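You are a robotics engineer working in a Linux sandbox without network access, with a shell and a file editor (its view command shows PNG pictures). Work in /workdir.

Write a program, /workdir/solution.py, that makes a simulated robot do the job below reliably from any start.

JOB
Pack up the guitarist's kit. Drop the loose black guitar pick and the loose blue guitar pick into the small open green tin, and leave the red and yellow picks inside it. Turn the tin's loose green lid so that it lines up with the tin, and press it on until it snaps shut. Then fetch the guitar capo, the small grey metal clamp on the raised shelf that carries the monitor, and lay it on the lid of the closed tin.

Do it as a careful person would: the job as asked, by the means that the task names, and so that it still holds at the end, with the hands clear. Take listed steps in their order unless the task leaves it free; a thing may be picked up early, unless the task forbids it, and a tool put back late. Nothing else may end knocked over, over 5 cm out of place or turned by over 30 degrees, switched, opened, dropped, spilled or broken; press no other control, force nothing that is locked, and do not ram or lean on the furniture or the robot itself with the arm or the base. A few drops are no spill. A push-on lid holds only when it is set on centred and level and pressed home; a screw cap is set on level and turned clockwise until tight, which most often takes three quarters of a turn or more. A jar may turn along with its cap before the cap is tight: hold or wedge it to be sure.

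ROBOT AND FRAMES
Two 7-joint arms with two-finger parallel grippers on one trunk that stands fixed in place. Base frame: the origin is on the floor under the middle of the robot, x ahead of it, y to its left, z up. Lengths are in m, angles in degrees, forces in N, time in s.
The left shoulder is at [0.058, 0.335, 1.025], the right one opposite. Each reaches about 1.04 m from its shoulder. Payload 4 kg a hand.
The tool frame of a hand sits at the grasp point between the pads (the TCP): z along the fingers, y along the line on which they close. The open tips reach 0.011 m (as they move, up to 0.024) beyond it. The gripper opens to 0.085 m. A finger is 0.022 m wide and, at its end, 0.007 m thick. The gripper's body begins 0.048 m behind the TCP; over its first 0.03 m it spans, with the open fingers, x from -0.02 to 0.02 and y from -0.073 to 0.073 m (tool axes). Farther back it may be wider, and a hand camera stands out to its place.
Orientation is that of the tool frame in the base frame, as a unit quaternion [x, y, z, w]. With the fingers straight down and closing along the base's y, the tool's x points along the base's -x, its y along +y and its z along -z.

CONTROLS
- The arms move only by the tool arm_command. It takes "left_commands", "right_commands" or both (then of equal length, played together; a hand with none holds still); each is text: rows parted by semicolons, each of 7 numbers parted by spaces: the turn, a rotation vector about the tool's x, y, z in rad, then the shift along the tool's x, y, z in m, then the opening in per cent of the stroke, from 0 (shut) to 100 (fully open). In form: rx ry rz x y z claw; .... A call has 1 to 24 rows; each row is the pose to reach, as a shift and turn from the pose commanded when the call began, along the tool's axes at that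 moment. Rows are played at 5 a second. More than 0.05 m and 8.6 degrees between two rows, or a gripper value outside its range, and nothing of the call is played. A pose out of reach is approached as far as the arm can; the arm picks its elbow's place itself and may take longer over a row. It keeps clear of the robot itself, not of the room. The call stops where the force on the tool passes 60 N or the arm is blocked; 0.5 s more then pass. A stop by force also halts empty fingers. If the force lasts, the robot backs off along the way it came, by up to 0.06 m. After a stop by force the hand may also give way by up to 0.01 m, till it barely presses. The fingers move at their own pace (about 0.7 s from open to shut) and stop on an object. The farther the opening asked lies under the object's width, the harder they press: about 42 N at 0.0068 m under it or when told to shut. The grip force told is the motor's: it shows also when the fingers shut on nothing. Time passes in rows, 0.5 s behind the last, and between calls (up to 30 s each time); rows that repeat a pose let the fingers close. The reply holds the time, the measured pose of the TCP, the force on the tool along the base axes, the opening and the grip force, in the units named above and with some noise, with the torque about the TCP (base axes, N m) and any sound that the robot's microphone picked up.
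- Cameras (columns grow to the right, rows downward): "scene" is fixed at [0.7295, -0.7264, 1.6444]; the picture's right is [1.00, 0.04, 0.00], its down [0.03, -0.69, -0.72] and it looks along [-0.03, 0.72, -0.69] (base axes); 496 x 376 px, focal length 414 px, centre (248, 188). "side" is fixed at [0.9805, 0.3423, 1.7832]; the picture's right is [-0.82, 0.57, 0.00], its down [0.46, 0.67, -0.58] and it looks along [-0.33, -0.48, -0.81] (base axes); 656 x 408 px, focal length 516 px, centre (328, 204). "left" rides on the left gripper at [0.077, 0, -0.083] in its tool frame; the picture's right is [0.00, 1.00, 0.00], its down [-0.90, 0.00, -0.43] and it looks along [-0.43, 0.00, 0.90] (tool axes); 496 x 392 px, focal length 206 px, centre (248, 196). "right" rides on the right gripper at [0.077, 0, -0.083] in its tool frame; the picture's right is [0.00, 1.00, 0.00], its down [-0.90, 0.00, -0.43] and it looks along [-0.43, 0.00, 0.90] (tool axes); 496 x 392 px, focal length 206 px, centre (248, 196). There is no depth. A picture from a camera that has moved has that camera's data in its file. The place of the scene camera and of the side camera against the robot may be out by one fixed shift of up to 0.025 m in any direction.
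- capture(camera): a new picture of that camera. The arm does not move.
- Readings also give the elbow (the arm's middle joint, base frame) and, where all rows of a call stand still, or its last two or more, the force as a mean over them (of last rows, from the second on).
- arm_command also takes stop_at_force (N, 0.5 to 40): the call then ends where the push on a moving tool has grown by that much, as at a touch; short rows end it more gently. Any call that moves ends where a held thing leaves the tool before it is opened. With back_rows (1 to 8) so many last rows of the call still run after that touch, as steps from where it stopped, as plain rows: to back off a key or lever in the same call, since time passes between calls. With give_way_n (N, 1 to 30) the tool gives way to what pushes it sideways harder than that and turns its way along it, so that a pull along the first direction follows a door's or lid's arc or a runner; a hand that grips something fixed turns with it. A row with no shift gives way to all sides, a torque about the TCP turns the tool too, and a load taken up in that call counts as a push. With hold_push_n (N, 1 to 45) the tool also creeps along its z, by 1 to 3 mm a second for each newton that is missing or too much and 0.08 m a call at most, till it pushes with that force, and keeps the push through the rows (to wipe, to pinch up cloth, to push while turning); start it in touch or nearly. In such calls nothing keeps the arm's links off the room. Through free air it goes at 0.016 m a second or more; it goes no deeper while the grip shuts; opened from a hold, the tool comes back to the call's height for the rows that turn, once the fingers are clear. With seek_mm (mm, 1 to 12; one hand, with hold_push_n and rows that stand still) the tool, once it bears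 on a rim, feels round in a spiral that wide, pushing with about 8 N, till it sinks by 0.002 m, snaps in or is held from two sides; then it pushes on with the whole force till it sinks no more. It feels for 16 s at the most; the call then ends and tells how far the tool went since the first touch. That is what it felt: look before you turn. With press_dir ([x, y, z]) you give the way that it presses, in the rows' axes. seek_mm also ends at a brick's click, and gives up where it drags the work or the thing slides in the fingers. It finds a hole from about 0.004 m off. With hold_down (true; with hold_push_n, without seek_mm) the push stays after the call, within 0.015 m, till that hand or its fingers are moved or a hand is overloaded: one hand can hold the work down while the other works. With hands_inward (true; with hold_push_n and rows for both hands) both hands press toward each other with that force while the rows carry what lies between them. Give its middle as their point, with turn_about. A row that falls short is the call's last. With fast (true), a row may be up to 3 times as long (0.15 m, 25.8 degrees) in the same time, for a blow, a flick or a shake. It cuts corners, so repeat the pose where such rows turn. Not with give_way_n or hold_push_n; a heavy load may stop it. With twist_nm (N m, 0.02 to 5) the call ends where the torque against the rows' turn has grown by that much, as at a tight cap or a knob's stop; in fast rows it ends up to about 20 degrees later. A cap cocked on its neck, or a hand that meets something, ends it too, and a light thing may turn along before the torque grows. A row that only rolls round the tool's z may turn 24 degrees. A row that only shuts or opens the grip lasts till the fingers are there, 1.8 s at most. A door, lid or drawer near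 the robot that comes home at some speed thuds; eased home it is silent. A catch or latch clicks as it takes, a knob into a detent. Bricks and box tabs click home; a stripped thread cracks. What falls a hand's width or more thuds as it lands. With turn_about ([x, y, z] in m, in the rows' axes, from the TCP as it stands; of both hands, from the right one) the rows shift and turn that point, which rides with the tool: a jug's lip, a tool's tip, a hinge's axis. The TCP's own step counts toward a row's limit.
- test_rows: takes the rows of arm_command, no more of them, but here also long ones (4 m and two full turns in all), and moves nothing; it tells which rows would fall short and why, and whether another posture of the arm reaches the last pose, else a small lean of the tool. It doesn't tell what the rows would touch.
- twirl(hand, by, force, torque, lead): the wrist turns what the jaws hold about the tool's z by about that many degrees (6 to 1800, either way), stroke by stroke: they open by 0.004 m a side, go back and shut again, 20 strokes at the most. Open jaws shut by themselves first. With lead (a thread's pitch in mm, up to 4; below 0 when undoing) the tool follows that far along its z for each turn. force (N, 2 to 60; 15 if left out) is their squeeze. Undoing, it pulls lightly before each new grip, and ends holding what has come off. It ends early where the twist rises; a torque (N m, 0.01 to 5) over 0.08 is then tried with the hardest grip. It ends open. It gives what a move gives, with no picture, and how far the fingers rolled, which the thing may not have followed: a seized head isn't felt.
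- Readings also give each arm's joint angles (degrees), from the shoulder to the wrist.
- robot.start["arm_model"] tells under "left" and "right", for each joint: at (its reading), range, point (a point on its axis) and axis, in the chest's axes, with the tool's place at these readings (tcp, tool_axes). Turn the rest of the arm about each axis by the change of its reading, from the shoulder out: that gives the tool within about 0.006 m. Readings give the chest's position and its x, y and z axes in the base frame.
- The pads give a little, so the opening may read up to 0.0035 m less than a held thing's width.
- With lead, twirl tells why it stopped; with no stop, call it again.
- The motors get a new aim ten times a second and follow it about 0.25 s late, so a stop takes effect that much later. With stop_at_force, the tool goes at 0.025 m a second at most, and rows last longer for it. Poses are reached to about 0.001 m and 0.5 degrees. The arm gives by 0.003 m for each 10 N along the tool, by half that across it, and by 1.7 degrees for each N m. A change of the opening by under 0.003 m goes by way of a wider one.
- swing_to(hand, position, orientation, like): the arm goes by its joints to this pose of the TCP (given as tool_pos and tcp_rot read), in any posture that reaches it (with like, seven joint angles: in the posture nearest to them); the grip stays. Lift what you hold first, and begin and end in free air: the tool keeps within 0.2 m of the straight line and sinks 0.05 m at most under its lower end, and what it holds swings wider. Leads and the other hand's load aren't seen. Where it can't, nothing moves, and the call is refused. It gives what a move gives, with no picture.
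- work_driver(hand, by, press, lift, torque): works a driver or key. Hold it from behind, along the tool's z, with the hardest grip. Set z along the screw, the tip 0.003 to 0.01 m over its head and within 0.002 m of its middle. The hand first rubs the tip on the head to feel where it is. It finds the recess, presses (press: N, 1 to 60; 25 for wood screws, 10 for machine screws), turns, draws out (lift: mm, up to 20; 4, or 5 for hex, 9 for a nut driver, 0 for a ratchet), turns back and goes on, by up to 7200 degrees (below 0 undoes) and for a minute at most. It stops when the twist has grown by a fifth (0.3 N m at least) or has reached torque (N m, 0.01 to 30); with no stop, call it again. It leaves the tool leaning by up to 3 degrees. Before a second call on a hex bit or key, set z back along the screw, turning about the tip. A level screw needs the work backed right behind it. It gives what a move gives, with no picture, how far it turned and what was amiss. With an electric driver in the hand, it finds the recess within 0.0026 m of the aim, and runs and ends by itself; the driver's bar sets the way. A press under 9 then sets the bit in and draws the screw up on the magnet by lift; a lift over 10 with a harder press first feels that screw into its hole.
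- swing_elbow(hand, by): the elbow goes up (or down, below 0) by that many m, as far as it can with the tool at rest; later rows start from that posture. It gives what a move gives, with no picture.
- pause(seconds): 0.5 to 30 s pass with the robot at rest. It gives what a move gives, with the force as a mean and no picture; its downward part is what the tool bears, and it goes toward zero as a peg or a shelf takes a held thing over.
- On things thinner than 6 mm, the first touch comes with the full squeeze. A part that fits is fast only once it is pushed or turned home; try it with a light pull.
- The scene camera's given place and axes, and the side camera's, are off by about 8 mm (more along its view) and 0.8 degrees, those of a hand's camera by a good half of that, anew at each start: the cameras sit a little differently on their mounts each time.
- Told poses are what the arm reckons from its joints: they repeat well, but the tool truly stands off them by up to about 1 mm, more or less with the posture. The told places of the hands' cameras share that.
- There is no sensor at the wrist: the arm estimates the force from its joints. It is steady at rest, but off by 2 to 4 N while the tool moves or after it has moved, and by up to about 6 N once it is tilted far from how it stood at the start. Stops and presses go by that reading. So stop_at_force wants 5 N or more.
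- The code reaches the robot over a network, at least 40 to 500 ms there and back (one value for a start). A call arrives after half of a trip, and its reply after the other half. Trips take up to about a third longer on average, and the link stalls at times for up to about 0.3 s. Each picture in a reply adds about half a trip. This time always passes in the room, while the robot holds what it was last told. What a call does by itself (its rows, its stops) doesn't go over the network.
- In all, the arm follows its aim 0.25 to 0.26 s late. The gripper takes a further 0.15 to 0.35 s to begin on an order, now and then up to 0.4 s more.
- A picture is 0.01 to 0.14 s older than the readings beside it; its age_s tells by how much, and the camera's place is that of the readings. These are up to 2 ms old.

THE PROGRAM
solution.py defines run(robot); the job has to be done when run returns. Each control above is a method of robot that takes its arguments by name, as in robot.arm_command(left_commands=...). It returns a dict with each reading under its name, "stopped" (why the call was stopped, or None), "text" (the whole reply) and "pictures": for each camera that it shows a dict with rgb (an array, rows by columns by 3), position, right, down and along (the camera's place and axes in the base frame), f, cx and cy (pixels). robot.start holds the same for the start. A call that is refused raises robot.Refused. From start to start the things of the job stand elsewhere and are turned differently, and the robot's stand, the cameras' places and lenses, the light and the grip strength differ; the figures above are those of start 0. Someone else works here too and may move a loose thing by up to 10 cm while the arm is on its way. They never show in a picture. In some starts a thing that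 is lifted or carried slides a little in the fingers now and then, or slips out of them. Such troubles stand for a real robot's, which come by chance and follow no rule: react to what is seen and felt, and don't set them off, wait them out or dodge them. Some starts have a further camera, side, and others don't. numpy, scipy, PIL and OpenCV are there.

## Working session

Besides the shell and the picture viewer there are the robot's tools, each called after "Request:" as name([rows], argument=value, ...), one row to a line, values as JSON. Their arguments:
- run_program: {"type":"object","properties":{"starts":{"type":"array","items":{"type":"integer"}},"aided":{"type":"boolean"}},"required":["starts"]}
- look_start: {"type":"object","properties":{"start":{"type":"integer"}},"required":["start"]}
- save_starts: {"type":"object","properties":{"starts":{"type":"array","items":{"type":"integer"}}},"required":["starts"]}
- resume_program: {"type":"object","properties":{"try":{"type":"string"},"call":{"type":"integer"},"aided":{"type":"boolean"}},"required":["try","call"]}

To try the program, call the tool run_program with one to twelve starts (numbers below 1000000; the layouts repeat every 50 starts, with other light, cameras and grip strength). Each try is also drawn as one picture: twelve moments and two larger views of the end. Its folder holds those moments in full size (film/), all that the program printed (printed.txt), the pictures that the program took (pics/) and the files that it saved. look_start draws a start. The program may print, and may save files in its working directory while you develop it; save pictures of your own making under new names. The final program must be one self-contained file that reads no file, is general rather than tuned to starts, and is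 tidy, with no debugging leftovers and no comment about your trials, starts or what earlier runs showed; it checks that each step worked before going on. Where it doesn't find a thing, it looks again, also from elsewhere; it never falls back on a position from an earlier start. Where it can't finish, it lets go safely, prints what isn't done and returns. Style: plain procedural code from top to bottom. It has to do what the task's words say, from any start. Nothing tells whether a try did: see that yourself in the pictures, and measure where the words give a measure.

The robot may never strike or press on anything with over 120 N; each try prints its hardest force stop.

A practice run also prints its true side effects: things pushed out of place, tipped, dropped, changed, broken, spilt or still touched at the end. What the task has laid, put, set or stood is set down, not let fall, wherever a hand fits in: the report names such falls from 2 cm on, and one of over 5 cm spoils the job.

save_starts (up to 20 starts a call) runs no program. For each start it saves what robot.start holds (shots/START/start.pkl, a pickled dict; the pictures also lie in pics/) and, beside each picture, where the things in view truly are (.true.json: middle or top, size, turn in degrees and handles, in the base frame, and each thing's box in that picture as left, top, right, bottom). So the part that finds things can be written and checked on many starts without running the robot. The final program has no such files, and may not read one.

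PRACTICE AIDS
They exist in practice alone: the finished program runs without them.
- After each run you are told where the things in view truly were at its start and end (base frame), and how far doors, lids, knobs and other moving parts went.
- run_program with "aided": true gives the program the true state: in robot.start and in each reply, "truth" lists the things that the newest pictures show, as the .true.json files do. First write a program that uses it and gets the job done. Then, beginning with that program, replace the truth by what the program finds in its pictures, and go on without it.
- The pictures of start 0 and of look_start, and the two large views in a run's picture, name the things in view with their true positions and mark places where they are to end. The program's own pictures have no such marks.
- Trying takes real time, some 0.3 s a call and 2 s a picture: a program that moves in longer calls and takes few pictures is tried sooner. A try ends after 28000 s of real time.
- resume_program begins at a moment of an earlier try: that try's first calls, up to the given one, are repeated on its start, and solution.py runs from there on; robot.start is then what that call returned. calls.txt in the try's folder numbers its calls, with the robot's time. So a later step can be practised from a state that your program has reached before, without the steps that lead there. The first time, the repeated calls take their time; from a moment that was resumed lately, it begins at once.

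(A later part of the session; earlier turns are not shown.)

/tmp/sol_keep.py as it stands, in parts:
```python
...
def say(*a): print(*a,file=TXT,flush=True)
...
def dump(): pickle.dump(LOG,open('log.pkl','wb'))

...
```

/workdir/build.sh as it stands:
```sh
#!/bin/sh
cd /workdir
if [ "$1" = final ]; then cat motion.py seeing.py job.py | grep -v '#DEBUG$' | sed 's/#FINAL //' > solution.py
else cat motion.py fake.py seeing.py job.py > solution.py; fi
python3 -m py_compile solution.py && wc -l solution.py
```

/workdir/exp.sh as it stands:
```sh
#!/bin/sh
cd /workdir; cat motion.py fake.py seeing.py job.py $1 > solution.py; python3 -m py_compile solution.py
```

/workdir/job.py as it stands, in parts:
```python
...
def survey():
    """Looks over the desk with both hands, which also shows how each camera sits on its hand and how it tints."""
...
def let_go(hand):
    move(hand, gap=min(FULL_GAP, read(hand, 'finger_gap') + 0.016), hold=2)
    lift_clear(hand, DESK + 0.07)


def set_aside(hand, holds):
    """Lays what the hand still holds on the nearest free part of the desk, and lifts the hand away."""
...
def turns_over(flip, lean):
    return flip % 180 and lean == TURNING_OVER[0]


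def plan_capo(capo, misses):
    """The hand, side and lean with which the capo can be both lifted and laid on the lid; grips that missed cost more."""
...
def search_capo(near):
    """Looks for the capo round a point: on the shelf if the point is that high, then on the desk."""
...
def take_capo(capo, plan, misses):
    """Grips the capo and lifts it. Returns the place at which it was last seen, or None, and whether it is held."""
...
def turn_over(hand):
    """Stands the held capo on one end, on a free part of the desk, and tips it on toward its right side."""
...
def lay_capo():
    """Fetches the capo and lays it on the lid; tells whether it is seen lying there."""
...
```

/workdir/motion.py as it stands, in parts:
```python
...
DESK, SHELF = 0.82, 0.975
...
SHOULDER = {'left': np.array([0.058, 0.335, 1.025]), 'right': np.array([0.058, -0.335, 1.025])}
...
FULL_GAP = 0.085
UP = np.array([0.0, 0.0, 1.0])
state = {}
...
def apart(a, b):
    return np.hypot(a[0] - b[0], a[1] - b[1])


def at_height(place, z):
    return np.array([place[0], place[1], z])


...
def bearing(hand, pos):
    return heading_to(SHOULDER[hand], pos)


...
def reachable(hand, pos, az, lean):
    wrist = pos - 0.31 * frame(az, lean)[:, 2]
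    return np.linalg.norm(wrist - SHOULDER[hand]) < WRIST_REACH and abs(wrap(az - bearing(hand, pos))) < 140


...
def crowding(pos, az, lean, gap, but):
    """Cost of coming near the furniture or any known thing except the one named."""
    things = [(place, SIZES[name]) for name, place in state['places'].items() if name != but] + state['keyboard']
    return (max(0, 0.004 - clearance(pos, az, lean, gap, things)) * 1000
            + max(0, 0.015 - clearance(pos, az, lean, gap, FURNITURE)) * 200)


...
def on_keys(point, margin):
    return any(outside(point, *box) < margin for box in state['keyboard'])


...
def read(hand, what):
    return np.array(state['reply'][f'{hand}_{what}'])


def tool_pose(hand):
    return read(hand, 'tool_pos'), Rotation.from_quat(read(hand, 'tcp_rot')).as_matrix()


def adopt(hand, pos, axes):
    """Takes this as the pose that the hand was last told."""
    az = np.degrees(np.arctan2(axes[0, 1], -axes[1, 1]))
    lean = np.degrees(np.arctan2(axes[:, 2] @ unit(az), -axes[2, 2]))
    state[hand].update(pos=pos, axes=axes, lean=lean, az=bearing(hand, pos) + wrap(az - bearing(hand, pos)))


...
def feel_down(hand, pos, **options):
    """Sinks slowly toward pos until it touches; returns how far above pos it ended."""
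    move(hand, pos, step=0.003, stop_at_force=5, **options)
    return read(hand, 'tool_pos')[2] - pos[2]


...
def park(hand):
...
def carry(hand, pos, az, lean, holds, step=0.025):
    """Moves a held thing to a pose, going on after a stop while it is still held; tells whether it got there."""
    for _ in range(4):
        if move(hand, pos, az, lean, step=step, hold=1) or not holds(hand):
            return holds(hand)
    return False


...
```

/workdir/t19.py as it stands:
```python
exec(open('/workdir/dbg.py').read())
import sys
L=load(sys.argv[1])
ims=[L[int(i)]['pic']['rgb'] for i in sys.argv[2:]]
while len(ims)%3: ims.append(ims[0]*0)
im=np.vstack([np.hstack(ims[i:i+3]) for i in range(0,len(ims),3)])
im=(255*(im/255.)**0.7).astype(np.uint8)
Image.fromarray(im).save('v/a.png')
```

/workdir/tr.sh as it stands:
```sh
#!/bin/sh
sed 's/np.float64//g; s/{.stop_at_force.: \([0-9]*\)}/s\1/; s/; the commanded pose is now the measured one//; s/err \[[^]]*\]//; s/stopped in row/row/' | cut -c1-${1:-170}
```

```bash
cd /workdir && grep -A70 'SEARCH capo' runs/057_start110/trace.txt | ./tr.sh 150 | sed -n '8,75p'
```

```text
  r t=199 [ 0.72  -0.34   0.955] -10 35  F [-3.4, -1.9, 3.0] g 0.085 0.0    J [-12, 34, -22, 91, 45, 29, -48]
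LOOK 9 right lookouts
CAPO [  0.7365  -0.2976   0.845  253.5625   1.    ] ('right', 90, 20)
  r t=204 [ 0.7258 -0.2919  0.89  ] -16 20  F [-1.3, -1.8, 1.9] g 0.085 0.1    J [-6, 46, -25, 74, 36, 49, -46]
  r t=205 [ 0.7258 -0.2919  0.8845] -16 20  F [-3.1, -0.7, 1.0] g 0.085 0.1    J [-6, 47, -24, 74, 36, 48, -46]
LOOK 10 right take_capo
   saw capo [  0.7394  -0.2954   0.845  249.375    0.    ] off [ 4.4 -1.4] z -15.0 turn -179.6 tilt 160
  r t=208 [ 0.7425 -0.2931  0.8765] -21 20  F [-2.8, -1.7, 2.6] g 0.085 0.0   s8 J [-4, 50, -22, 69, 35, 50, -49]
  r t=210 [ 0.7425 -0.2931  0.8545] -21 20  F [-2.0, 0.1, 2.1] g 0.085 0.1   s5 J [-4, 51, -23, 70, 37, 48, -51]
  r t=212 [ 0.7425 -0.2931  0.8545] -21 20  F [-1.4, -0.9, 2.0] g 0.0511 43.7    J [-4, 51, -23, 70, 37, 48, -51]
  r t=214 [ 0.7425 -0.2931  0.8665] -21 20  F [-2.9, -1.6, -1.7] g 0.0511 43.4    J [-4, 50, -23, 70, 37, 49, -50]
LAID 0.0
  r t=216 [ 0.66   -0.29    0.8665] -21 20  F [-2.8, -1.3, 1.3] g 0.0511 43.7    J [-4, 41, -20, 90, 38, 40, -58]
  r t=219 [ 0.66 -0.29  0.82] -21 20  F [-2.6, -0.3, 3.6] g 0.0511 44.1 TOUCH  s5 J [-4, 42, -20, 90, 40, 38, -60]
  r t=220 [ 0.6617 -0.2894  0.8466] -21 20  F [-2.2, -1.1, 3.1] g 0.0675 0.1    J [-4, 42, -20, 91, 40, 38, -60]
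  r t=221 [ 0.6617 -0.2894  0.89  ] -21 20  F [-2.5, -1.5, 1.1] g 0.0675 0.0    J [-5, 39, -23, 88, 37, 43, -56]
SEARCH closed tin
  r t=224 [ 0.47  -0.03   0.955] 0 25  F [-2.1, -3.4, 2.2] g 0.085 0.0    J [28, 24, -27, 103, 43, 47, -79]
LOOK 11 right lookouts
   saw closed tin [0.5625 0.0167 0.842  7.9688] off [ 0.5 -0.3] z -1.0 turn -0.0 tilt 0
SEARCH capo [ 0.4697 -0.0295  0.9546]
  r t=226 [ 0.47  -0.03   0.955] 0 25  F [-2.4, -2.9, 1.8] g 0.085 0.0    J [28, 24, -27, 103, 43, 47, -79]
LOOK 12 right lookouts
   saw capo [  0.6533  -0.2859   0.836  249.125    0.    ] off [1.3 4.1] z -16.0 turn -179.9 tilt 159
CAPO [  0.6533  -0.2859   0.836  249.125    0.    ] ('right', 90, 58)
  r t=232 [ 0.629  -0.2739  0.89  ] -21 58  F [-2.6, -3.2, 0.7] g 0.085 0.1    J [21, 38, -5, 124, 123, 49, -160]
  r t=233 [ 0.629  -0.2739  0.8725] -21 58  F [-2.4, -4.3, 0.9] g 0.085 0.1    J [20, 42, -6, 124, 125, 51, -163]
  r t=234 [ 0.629  -0.2739  0.9   ] -21 58  F [-1.2, -2.2, 0.8] g 0.085 0.1    J [22, 37, -4, 124, 122, 48, -159]
  r t=239 [ 0.4  -0.46  1.1 ] 0 15  F [-1.9, -0.2, 0.1] g 0.085 0.1    J [-24, -3, 3, 102, -7, 68, 28]
  r t=244 [ 0.629  -0.2739  0.89  ] -21 58  F [-1.8, -4.3, 0.6] g 0.085 0.0    J [71, 65, 75, 126, 34, -25, -97]
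  r t=245 [ 0.629  -0.2739  0.8725] -21 58  F [-2.8, -3.4, 3.3] g 0.085 0.0    J [70, 68, 74, 126, 31, -26, -97]
LOOK 13 right take_capo
   saw capo [  0.6528  -0.2899   0.836  248.25     0.    ] off [0.8 0.1] z -16.0 turn 179.2 tilt 159
  r t=248 [ 0.6432 -0.2832  0.8645] -22 58  F [-1.9, -2.4, 4.1] g 0.085 0.1   s8 J [68, 69, 72, 124, 30, -26, -97]
  r t=250 [ 0.6432 -0.2832  0.8425] -22 58  F [-2.9, -2.9, 3.1] g 0.085 0.0   s5 J [67, 73, 72, 123, 28, -28, -98]
  r t=252 [ 0.6432 -0.2832  0.8425] -22 58  F [-2.7, -2.5, 2.1] g 0.0511 43.7    J [67, 73, 72, 123, 28, -28, -98]
  r t=254 [ 0.6432 -0.2832  0.8545] -22 58  F [-2.2, -4.0, -0.7] g 0.0511 43.7    J [68, 71, 72, 124, 29, -27, -98]
TURN OVER ((0.6000000000000001), (-0.26000000000000006), (0.9049999999999999)) 90
  r t=258 [ 0.6   -0.26   0.905] 90 58  F [-2.8, -1.7, 1.2] g 0.0511 43.7    J [2, 59, 43, 79, 102, -106, -35]
  r t=262 [ 0.6   -0.26   0.905] 90 -55  F [0.0, -1.7, -2.1] g 0.0511 43.7    J [58, 80, 85, 64, 156, -86, -88]
  r t=266 [ 0.6  -0.26  0.85] 90 -55  F [-1.5, -1.6, 1.3] g 0.0511 44.1 TOUCH  s5 J [59, 84, 83, 64, 154, -84, -90]
  r t=268 [ 0.5995 -0.2602  0.8658] 90 -55  F [-1.4, -1.8, 0.7] g 0.0846 0.0    J [59, 84, 83, 64, 154, -84, -90]
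LAID 0.0
  r t=270 [ 0.5995 -0.2602  0.8658] 90 -55  F [-1.4, -1.9, 0.5] g 0.0846 0.0    J [59, 84, 83, 64, 154, -84, -90]
  r t=270 [ 0.5995 -0.2602  0.89  ] 90 -55  F [-2.0, -2.1, -1.0] g 0.0846 0.0    J [59, 82, 84, 64, 155, -85, -88]
SEARCH capo [ 0.5987 -0.2594  0.8897]
  r t=274 [ 0.52  -0.18   0.955] 25 30  F [-1.8, -2.3, 1.8] g 0.0846 0.0    J [74, 45, 96, 120, 102, -64, -101]
  r t=277 [ 0.4  -0.46  1.1 ] 0 15  F [-1.2, -0.6, -0.2] g 0.0846 0.0    J [55, 28, 119, 103, 142, -85, -114]
UNWIND right None [  5.3  -4.3  29.8 102.3  -4.4  67.6  26. ]
  r t=300 [ 0.52  -0.18   0.955] 25 30  F [-2.7, -3.6, 0.1] g 0.0846 0.1    J [17, 13, 3, 119, -18, 19, 26]
LOOK 14 right lookouts
   saw capo [ 0.5986 -0.2504  0.836   8.1875  1.    ] off [ 1.6 -1.4] z -7.0 turn 0.2 tilt 2
CAPO [ 0.5986 -0.2504  0.836   8.1875  1.    ] ('right', 0, 20)
  r t=305 [ 0.5693 -0.2546  0.89  ] 8 20  F [-3.2, -0.9, 1.5] g 0.0846 0.1    J [18, 26, 14, 109, -15, 26, 14]
  r t=306 [ 0.5693 -0.2546  0.8706] 8 20  F [-2.0, -1.7, 3.1] g 0.0846 0.0    J [17, 28, 12, 110, -16, 22, 14]
LOOK 15 right take_capo
   saw capo [ 0.5994 -0.2514  0.836   8.125   1.    ] off [ 2.4 -2.4] z -7.0 turn 0.1 tilt 2
  r t=309 [ 0.5854 -0.2534  0.8626] 8 20  F [-3.2, -2.4, 1.5] g 0.0846 0.1   s8 J [16, 31, 12, 108, -16, 23, 15]
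  r t=311 [ 0.5854 -0.2534  0.8406] 8 20  F [-2.5, -0.8, 2.5] g 0.0846 0.1   s5 J [15, 33, 10, 109, -17, 19, 16]
  r t=313 [ 0.5854 -0.2534  0.8406] 8 20  F [-2.9, -0.9, 2.5] g 0.0741 44.2    J [15, 33, 10, 109, -17, 19, 16]
  r t=315 [ 0.5854 -0.2534  0.8526] 8 20  F [-1.5, -2.4, 1.1] g 0.0741 43.4    J [16, 32, 11, 108, -16, 21, 15]
  r t=316 [ 0.5854 -0.2534  0.8906] 8 20  F [-1.2, -1.0, -0.9] g 0.0741 44.1    J [18, 28, 13, 106, -14, 27, 13]
  r t=319 [ 0.4888 -0.0711  0.8906] 50 20  F [-1.0, -2.5, 0.6] g 0.0741 43.9    J [21, 26, -7, 109, -11, 27, 32]
LOOK 16 right bring_capo
   saw closed tin [0.562  0.0176 0.842  7.8125] off [0.  0.6] z -1.0 turn -0.2 tilt 0
  r t=322 [0.5526 0.0064 0.8906] 50 20  F [-3.9, -1.6, -0.3] g 0.0741 43.8    J [30, 35, -1, 91, -10, 35, 26]
  r t=324 [0.5526 0.0064 0.8566] 50 20  F [-2.8, -1.3, 2.3] g 0.0741 44.0 TOUCH  s5 J [30, 38, -2, 93, -10, 31, 27]
LAID True
```

View /workdir/runs/057_start110/film.png

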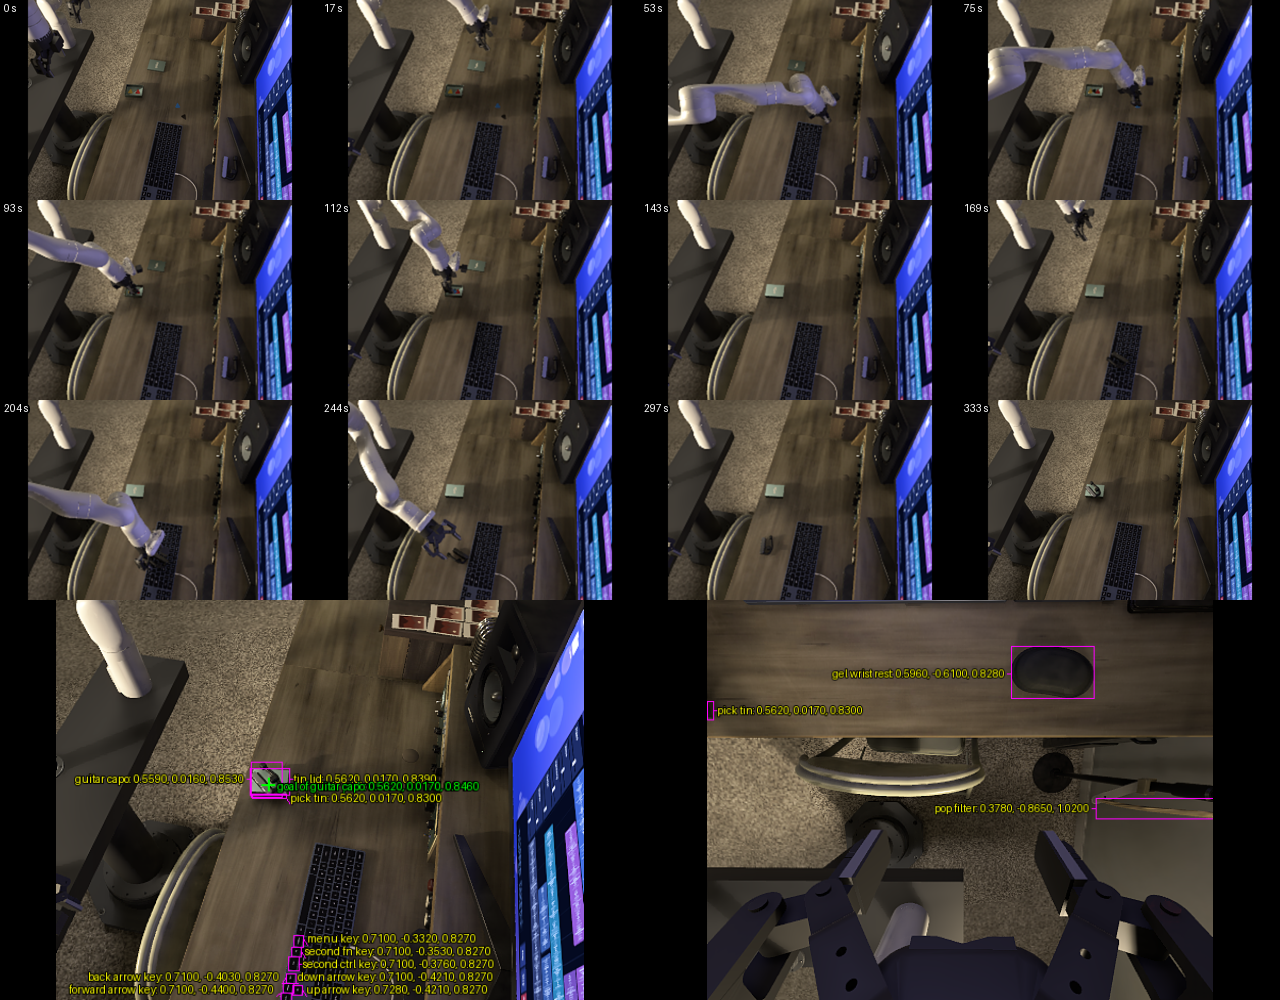

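```bash
cd /workdir && cat > e20.py <<'EOF'

def run(robot):
    state.update(robot=robot, reply=robot.start, places={}, keyboard=[], loose=[], cover='closed tin', lid_handled=False, snapped=False, turned=0, no_capo=[])
    for hand in SHOULDER:
        state[hand] = {'gap': FULL_GAP, 'parked': False}
        adopt(hand, *tool_pose(hand))
    rng=np.random.default_rng(int(robot.start['time']*10))
    def grab(capo,flag):
        misses=[]
        for _ in range(5):
            if capo is None: return None
            capo=capo.copy(); capo[4]=flag
            plan=plan_capo(capo,misses); say('CAPO',capo,plan)
            if plan is None: return None
            capo,held=take_capo(capo,plan,misses)
            if held: return plan
    def tilt():
        return [t['tilt'] for t in state['truth'] if t['name']=='guitar capo']
    try:
        survey()
        capo=search_capo(np.array([0.9,-0.3,0.99]))
        for k in range(5):
            plan=grab(capo,1)
            if plan is None: print('no grab'); break
            hand,flip,lean=plan; arm=state[hand]
            if arm['pos'][2]>SHELF: carry(hand,np.array([0.84,*arm['pos'][1:]]),0,lean,holds_capo)
            carry(hand,at_height(arm['pos'],0.9),None,lean,holds_capo)
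            for _ in range(1000):
                p=np.array([rng.uniform(0.6,0.87),rng.uniform(-0.38,0.3),0.9]); az=bearing(hand,p)+rng.uniform(-70,70)
                if reachable(hand,p,az,lean) and apart(p,state['places']['closed tin'])>0.11 and not on_keys(p,0.05) and crowding(p-0.06*UP,az,lean,FULL_GAP,None)==0: break
            if carry(hand,p,az,lean,holds_capo): feel_down(hand,at_height(p,DESK))
            let_go(hand)
            capo=search_capo(p); t0=tilt(); c0=capo
            plan=grab(capo,0)
            if plan is None: print('no grab'); break
            if turns_over(*plan[1:]): turn_over(plan[0])
            set_aside(plan[0],holds_capo)
            capo=search_capo(read(plan[0],'tool_pos'))
            print(k,c0.round(2),t0,plan,'->',None if capo is None else capo.round(2),tilt())
        print('laid',lay_capo())
        for hand in SHOULDER: park(hand)
    finally: dump()
EOF
./exp.sh e20.py
```

```text
(no output)
```

Request:
resume_program(try="024_start72", call=73, aided=true)

```text
start 72: the program ran to its end; ended at 705 s after 220 calls; force stops 0; side effects: none; picture: runs/058_start72/film.png
truly, at the start (base frame, m): guitar pick middle [0.532, 0.124, 0.821], turned 70.0 degrees; pick tin middle [0.671, -0.014, 0.83], turned -31.0 degrees; guitar pick middle [0.592, 0.11, 0.821], turned -160.0 degrees; guitar capo middle [0.988, -0.308, 0.987], turned -93.0 degrees; tin lid middle [0.63, 0.2, 0.824], turned -90.0 degrees
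truly, at the end (base frame, m): guitar pick middle [0.682, -0.015, 0.825], turned 26.0 degrees; pick tin middle [0.681, -0.017, 0.83], turned -34.0 degrees; guitar pick middle [0.683, -0.015, 0.826], turned -153.0 degrees; guitar capo middle [0.688, 0.103, 0.83], turned 3.0 degrees; tin lid middle [0.681, -0.017, 0.838], turned -34.0 degrees; gel wrist rest middle [0.596, -0.61, 0.828]; keypad zero key middle [0.71, -0.472, 0.827], slid to -0.0 (shut 0.0, open 0.002); pop filter middle [0.378, -0.865, 1.02], turned to -0.0 degrees (shut 0.0, open -60.0); second ctrl key middle [0.71, -0.376, 0.827], slid to -0.0 (shut 0.0, open 0.002); keypad enter key middle [0.719, -0.517, 0.827], slid to -0.0 (shut 0.0, open 0.002); menu key middle [0.71, -0.332, 0.827], slid to -0.0 (shut 0.0, open 0.002); second shift key middle [0.728, -0.364, 0.827], slid to -0.0 (shut 0.0, open 0.002); second alt key middle [0.71, -0.309, 0.827], slid to -0.0 (shut 0.0, open 0.002); instant print middle [0.825, 0.472, 0.981], turned -86.0 degrees
truly, parts that move: keypad zero key slides from 0 (shut) to 2 (open) mm: -0 at the start, -0 to -0 on the way, -0 at the end; second ctrl key slides from 0 (shut) to 2 (open) mm: -0 at the start, -0 to -0 on the way, -0 at the end; pop filter turns from 0 (shut) to -60 (open) degrees: -0 at the start, -0 to -0 on the way, -0 at the end; second fn key slides from 0 (shut) to 2 (open) mm: -0 at the start, -0 to -0 on the way, -0 at the end; keypad enter key slides from 0 (shut) to 2 (open) mm: -0 at the start, -0 to -0 on the way, -0 at the end; menu key slides from 0 (shut) to 2 (open) mm: -0 at the start, -0 to -0 on the way, -0 at the end; second shift key slides from 0 (shut) to 2 (open) mm: -0 at the start, -0 to -0 on the way, -0 at the end; second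 alt key slides from 0 (shut) to 2 (open) mm: -0 at the start, -0 to -0 on the way, -0 at the end
0 [ 0.67 -0.24  0.84 18.19  1.  ] [2] ('right', 90, 58) -> [ 0.59 -0.23  0.84 20.5   0.  ] [159]
1 [ 0.65 -0.24  0.84 57.06  0.  ] [159] ('left', 270, 58) -> [  0.64   0.13   0.84 145.75   1.  ] [2]
2 [  0.75   0.26   0.84 137.     1.  ] [2] ('right', 270, 58) -> [ 0.6  -0.18  0.84 36.88  0.  ] [159]
3 [ 0.68  0.16  0.84 85.56  0.  ] [159] ('left', 270, 58) -> [  0.64   0.13   0.84 130.88   1.  ] [2]
no grab
laid False
```

Request:
resume_program(try="024_start75", call=87, aided=true)

```text
start 75: the program ran to its end; ended at 391 s after 91 calls; force stops 0; side effects: none; picture: runs/059_start75/film.png
truly, at the start (base frame, m): guitar pick middle [0.78, -0.031, 0.821], turned -59.0 degrees; pick tin middle [0.554, 0.026, 0.83], turned 108.0 degrees; guitar pick middle [0.692, 0.017, 0.821], turned -102.0 degrees; guitar capo middle [0.988, -0.308, 0.987], turned -93.0 degrees; tin lid middle [0.63, 0.2, 0.824], turned -90.0 degrees; guitar pick middle [0.535, 0.022, 0.825], turned -162.0 degrees; guitar pick middle [0.57, 0.033, 0.825], turned -162.0 degrees
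truly, at the end (base frame, m): guitar pick middle [0.556, 0.024, 0.826], turned -39.0 degrees; pick tin middle [0.559, 0.025, 0.83], turned 108.0 degrees; guitar pick middle [0.558, 0.026, 0.827], turned -145.0 degrees; guitar capo middle [0.56, 0.03, 0.852], turned -40.0 degrees; tin lid middle [0.559, 0.025, 0.838], turned -72.0 degrees; gel wrist rest middle [0.596, -0.61, 0.828]; pop filter middle [0.378, -0.865, 1.02], turned to -0.0 degrees (shut 0.0, open -60.0); keypad zero key middle [0.71, -0.472, 0.827], slid to -0.0 (shut 0.0, open 0.002); forward arrow key middle [0.71, -0.44, 0.827], slid to -0.0 (shut 0.0, open 0.002); down arrow key middle [0.71, -0.421, 0.827], slid to -0.0 (shut 0.0, open 0.002); back arrow key middle [0.71, -0.403, 0.827], slid to -0.0 (shut 0.0, open 0.002); second ctrl key middle [0.71, -0.376, 0.827], slid to -0.0 (shut 0.0, open 0.002); keypad enter key middle [0.719, -0.517, 0.827], slid to -0.0 (shut 0.0, open 0.002); second fn key middle [0.71, -0.353, 0.827], slid to -0.0 (shut 0.0, open 0.002); keypad one key middle [0.728, -0.462, 0.827], slid to -0.0 (shut 0.0, open 0.002); up arrow key middle [0.728, -0.421, 0.827], slid to -0.0 (shut 0.0, open 0.002)
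truly, parts that move: forward arrow key slides from 0 (shut) to 2 (open) mm: -0 at the start, -0 to -0 on the way, -0 at the end; keypad zero key slides from 0 (shut) to 2 (open) mm: -0 at the start, -0 to -0 on the way, -0 at the end; down arrow key slides from 0 (shut) to 2 (open) mm: -0 at the start, -0 to -0 on the way, -0 at the end; back arrow key slides from 0 (shut) to 2 (open) mm: -0 at the start, -0 to -0 on the way, -0 at the end; keypad dot key slides from 0 (shut) to 2 (open) mm: -0 at the start, -0 to -0 on the way, -0 at the end; second ctrl key slides from 0 (shut) to 2 (open) mm: -0 at the start, -0 to -0 on the way, -0 at the end; pop filter turns from 0 (shut) to -60 (open) degrees: -0 at the start, -0 to -0 on the way, -0 at the end; second fn key slides from 0 (shut) to 2 (open) mm: -0 at the start, -0 to -0 on the way, -0 at the end
no grab
laid True
```

```bash
cd /workdir && grep -v '^  [lr] t=' runs/058_start72/trace.txt | tail -32 | cut -c1-150; echo; grep -A200 'SEARCH capo' runs/059_start75/trace.txt | ./tr.sh 150 | head -70
```

```text
CAPO [ 0.6902  0.1041  0.836  91.5625  1.    ] ('right', 270, 20)
LOOK 25 right take_capo
   saw capo None 
SEARCH capo [ 0.9   -0.3    0.991]
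LOOK 26 right search_capo
LOOK 27 right search_capo
LOOK 28 right search_capo
LOOK 29 right lookouts
LOOK 30 right lookouts
LOOK 31 right lookouts
LOOK 32 right lookouts
LOOK 33 right lookouts
LOOK 34 right lookouts
CAPO [ 0.6876  0.0989  0.836  93.25    1.    ] ('right', 270, 20)
LOOK 35 right take_capo
   saw capo None 
SEARCH capo [0.6742 0.0965 0.8759]
LOOK 36 left lookouts
LOOK 37 left lookouts
LOOK 38 right lookouts
LOOK 39 right lookouts
LOOK 40 right lookouts
LOOK 41 left lookouts
LOOK 42 left lookouts
LOOK 43 left lookouts
LOOK 44 right lookouts
LOOK 45 left lookouts
LOOK 46 right lookouts
LOOK 47 right lookouts
LOOK 48 right lookouts
   saw capo None 
CAPO None None

SEARCH capo [ 0.9  -0.3   0.99]
  r t=205 [ 0.84 -0.3   1.06] 0 55  F [-3.7, 1.4, 1.4] g 0.0852 0.1    J [-8, 37, -20, 79, 56, 16, -50]
LOOK 6 right search_capo
CAPO [  0.9852  -0.3091   0.991  354.875    1.    ] ('right', 0, 55)
  r t=208 [ 0.9442 -0.3054  1.0251] -5 55  F [-3.5, -0.9, 0.7] g 0.0852 0.0    J [-5, 54, -23, 53, 55, 28, -44]
LOOK 7 right take_capo
   saw capo [  0.987   -0.3093   0.991  356.       1.    ] off [-1.  -1.3] z -9.0 turn -1.0 tilt 2
  r t=210 [ 0.9615 -0.3067  1.0171] -4 55  F [-4.7, -2.0, 1.0] g 0.0852 0.1   s8 J [-5, 57, -26, 48, 54, 28, -40]
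  r t=212 [ 0.9615 -0.3067  0.9951] -4 55  F [-5.6, -1.4, 0.6] g 0.0852 0.1   s5 J [-5, 58, -23, 50, 55, 25, -43]
  r t=214 [ 0.9615 -0.3067  0.9951] -4 55  F [-5.5, -1.4, 0.9] g 0.074 37.2    J [-5, 58, -23, 50, 55, 26, -43]
  r t=216 [ 0.9615 -0.3067  1.0071] -4 55  F [-3.9, -1.2, -1.5] g 0.074 37.1    J [-5, 57, -24, 49, 54, 27, -41]
  r t=217 [ 0.84   -0.3067  1.0071] -0 55  F [-5.7, -1.9, -0.6] g 0.074 37.1    J [0, 39, -4, 84, 60, 5, -60]
  r t=219 [ 0.84   -0.3067  0.9   ] -0 55  F [-4.1, -0.8, 0.0] g 0.074 36.8    J [20, 51, 31, 90, 45, -19, -63]
  r t=224 [0.7625 0.2241 0.9   ] 66 55  F [-4.5, 0.3, 1.8] g 0.074 37.3    J [34, 67, 18, 44, 103, -43, -99]
  r t=230 [0.7625 0.2241 0.8289] 66 55  F [-4.8, -1.1, 4.4] g 0.074 36.7 TOUCH  s5 J [33, 72, 16, 45, 98, -40, -91]
  r t=232 [0.7625 0.2243 0.8385] 66 55  F [-4.9, -1.3, 4.0] g 0.0852 0.1    J [33, 72, 16, 45, 98, -40, -91]
  r t=233 [0.7625 0.2243 0.89  ] 66 55  F [-5.0, -1.3, 0.8] g 0.0852 0.1    J [34, 68, 18, 45, 102, -42, -97]
SEARCH capo [0.7625 0.2241 0.9   ]
  r t=234 [0.7625 0.2243 0.9   ] 66 55  F [-4.1, -0.6, 0.7] g 0.0852 0.1    J [34, 67, 19, 45, 102, -43, -98]
  r t=239 [ 0.4  -0.46  1.1 ] 0 15  F [-2.6, 0.8, -0.3] g 0.0852 0.0    J [4, -4, 29, 102, 175, -68, -153]
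UNWIND right None [ -8.   -3.6  17.6 101.8  -5.7  68.   27.3]
  l t=256 [0.68  0.25  0.955] -0 30  F [0.0, -1.3, 1.1] g 0.0852 0.0    J [18, 29, 13, 94, -4, 28, -6]
LOOK 8 left lookouts
CAPO [ 0.7759  0.249   0.836  67.1875  0.    ] ('left', 270, 58)
  l t=262 [0.7501 0.2572 0.89  ] -23 58  F [1.2, -1.8, 1.8] g 0.0852 0.0    J [-25, 50, -33, 105, 17, -22, 19]
  l t=264 [0.7501 0.2572 0.8725] -23 58  F [0.9, -2.2, 0.6] g 0.0852 0.1    J [-25, 52, -33, 105, 16, -23, 21]
LOOK 9 left take_capo
   saw capo [ 0.7731  0.2509  0.836  66.625   1.    ] off [1.1 0.9] z -7.0 turn -0.4 tilt 2
  l t=266 [0.7604 0.2528 0.8645] -23 58  F [-0.8, -1.7, 1.4] g 0.0852 0.1   s8 J [-25, 54, -33, 103, 16, -23, 21]
  l t=268 [0.7604 0.2528 0.8425] -23 58  F [-0.3, -2.2, 1.7] g 0.0852 0.0   s5 J [-24, 56, -32, 103, 17, -25, 22]
  l t=270 [0.7604 0.2528 0.8425] -23 58  F [-0.3, -2.6, 0.3] g 0.03 0.1    J [-24, 56, -32, 103, 17, -25, 22]
  l t=272 [0.7604 0.2528 0.8545] -23 58  F [0.6, -1.5, -0.4] g 0.03 0.0    J [-24, 55, -33, 103, 17, -24, 21]
  l t=274 [0.7604 0.2528 0.8545] -23 58  F [0.3, -1.4, 0.3] g 0.0852 0.1    J [-24, 55, -32, 103, 17, -24, 21]
  l t=275 [0.7604 0.2528 0.8795] -23 58  F [-0.3, -1.0, 0.6] g 0.0852 0.1    J [-25, 52, -34, 103, 16, -21, 20]
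CAPO [ 0.7731  0.2509  0.836  66.625   0.    ] ('left', 270, 58)
  l t=276 [0.7473 0.2594 0.8725] -23 58  F [-0.2, -2.1, 2.0] g 0.0852 0.1    J [-26, 52, -34, 106, 17, -24, 21]
LOOK 10 left take_capo
   saw capo None 
SEARCH capo [ 0.9   -0.3    0.991]
  l t=278 [0.7473 0.2594 0.9   ] -23 58  F [0.2, -1.3, 0.2] g 0.0852 0.1    J [-27, 49, -35, 106, 17, -20, 19]
  l t=281 [0.4  0.46 1.1 ] 0 15  F [0.9, -1.3, 0.6] g 0.0852 0.2    J [-78, -3, -47, 101, -11, 68, 34]
UNWIND left None [ -5.3  -3.5  20.4 101.7  -6.   68.2  27.6]
  r t=289 [ 0.84 -0.3   1.06] 0 55  F [-6.3, -2.5, 0.3] g 0.0852 0.0    J [9, 35, 10, 80, -13, 10, 8]
LOOK 11 right search_capo
  r t=291 [ 0.87 -0.16  1.06] 0 55  F [-4.1, -1.4, -0.9] g 0.0852 0.1    J [31, 44, 30, 67, -13, 19, -9]
LOOK 12 right search_capo
  r t=294 [ 0.88 -0.38  1.06] -0 55  F [-5.3, -2.0, -0.4] g 0.0852 0.0    J [-6, 40, -1, 70, -14, 15, 17]
LOOK 13 right search_capo
  r t=296 [ 0.72  -0.34   0.955] -10 35  F [-4.8, -0.4, 0.7] g 0.0852 0.1    J [17, 33, 22, 92, -14, 23, -1]
LOOK 14 right lookouts
  r t=302 [ 0.7   -0.22   0.955] 15 35  F [-5.7, 0.5, 0.6] g 0.0852 0.0    J [8, 30, 1, 94, -14, 21, 19]
LOOK 15 right lookouts
  r t=308 [ 0.56  -0.38   0.955] 0 25  F [-2.3, -0.8, -1.1] g 0.0852 0.1    J [-2, 17, 8, 111, -13, 28, 19]
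LOOK 16 right lookouts
  r t=315 [ 0.68  -0.03   0.955] -0 30  F [-2.9, -0.9, 1.6] g 0.0852 0.0    J [45, 40, 23, 75, 0, 41, -30]
LOOK 17 right lookouts
  r t=321 [ 0.52  -0.18   0.955] 25 30  F [-3.5, -0.3, -1.8] g 0.0852 0.0    J [10, 14, -6, 119, -10, 18, 19]
LOOK 18 right lookouts
  r t=327 [ 0.58  -0.03   0.955] 0 25  F [-3.8, -3.3, -1.0] g 0.0852 0.1    J [57, 33, 32, 88, -5, 41, -30]
LOOK 19 right lookouts
  r t=332 [ 0.47  -0.03   0.955] 0 25  F [-4.9, -0.5, 0.1] g 0.0852 0.0    J [74, 24, 38, 105, 3, 37, -43]
LOOK 20 right lookouts
  r t=339 [ 0.4  -0.46  1.1 ] 0 15  F [-1.6, 1.4, 0.5] g 0.0852 0.1    J [60, -18, 68, 103, 15, 70, 5]
UNWIND right None [  3.   -4.2  27.3 102.2  -4.2  67.6  25.5]
  l t=346 [0.68  0.12  0.955] -15 35  F [-0.2, -0.8, 1.0] g 0.0852 0.0    J [24, 31, 5, 93, 0, 21, -5]
LOOK 21 left lookouts
CAPO [ 0.7906  0.2543  0.836  47.6875  1.    ] ('right', 0, 50)
  l t=354 [0.4  0.46 1.1 ] 0 15  F [0.0, -1.8, 2.5] g 0.0852 0.1    J [-8, -4, 18, 102, -6, 68, 28]
  r t=359 [0.7639 0.2251 0.89  ] 48 50  F [-6.5, 0.4, 0.5] g 0.0852 0.0    J [30, 64, -13, 50, -4, 18, 20]
  r t=360 [0.7639 0.2251 0.8706] 48 50  F [-4.8, -1.7, -0.2] g 0.0852 0.1    J [30, 66, -14, 50, -4, 16, 21]
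```

```bash
cd /workdir && ./build.sh && python3 t19.py 058_start72 25 34 35 36 37 38 && python3 t23.py 058_start72 25 34 35 36 37 38 | grep 0.836 | cut -c1-250
```

```text
1322 solution.py
25 0.836 [(1.47, 3, 'r80 0.04 lever 0.04', [-0.35, -0.07, -0.08], [0.692, 0.104, 0.836, 92.188]), (1.47, 0, 'r80 0.04 lever 0.04', [-0.35, -0.07, -0.08], [0.692, 0.103, 0.836, 92.188])]
34 0.836 [(1.63, 3, 'r80 0.02 lever 0.08', [-0.25, -0.08, -0.15], [0.688, 0.099, 0.836, 93.25]), (1.63, 0, 'r80 0.02 lever 0.08', [-0.25, -0.08, -0.15], [0.688, 0.099, 0.836, 93.25])]
35 0.836 [(1.49, 2, 'r80 0.05 lever 0.04', [-0.39, -0.07, -0.09], [0.691, 0.103, 0.836, 92.188]), (1.49, 0, 'r80 0.05 lever 0.04', [-0.39, -0.07, -0.09], [0.691, 0.103, 0.836, 92.188])]
36 0.836 [(1.69, 3, 'r80 0.01 lever 0.04', [-0.17, -0.09, 0.11], [0.69, 0.103, 0.836, 93.688]), (1.54, 0, 'r80 0.02 lever 0.04', [-0.17, -0.09, 0.11], [0.687, 0.103, 0.836, 92.438])]
37 0.836 [(1.79, 1, 'r80 0.02 lever 0.04', [-0.26, -0.08, -0.07], [0.692, 0.104, 0.836, 93.438]), (1.74, 0, 'r80 0.02 lever 0.03', [-0.25, -0.08, -0.07], [0.692, 0.105, 0.836, 91.562])]
38 0.836 [(1.68, 3, 'r80 0.02 lever 0.06', [-0.26, -0.08, -0.15], [0.688, 0.099, 0.836, 93.188]), (1.68, 0, 'r80 0.02 lever 0.06', [-0.26, -0.08, -0.15], [0.688, 0.099, 0.836, 93.188])]
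```

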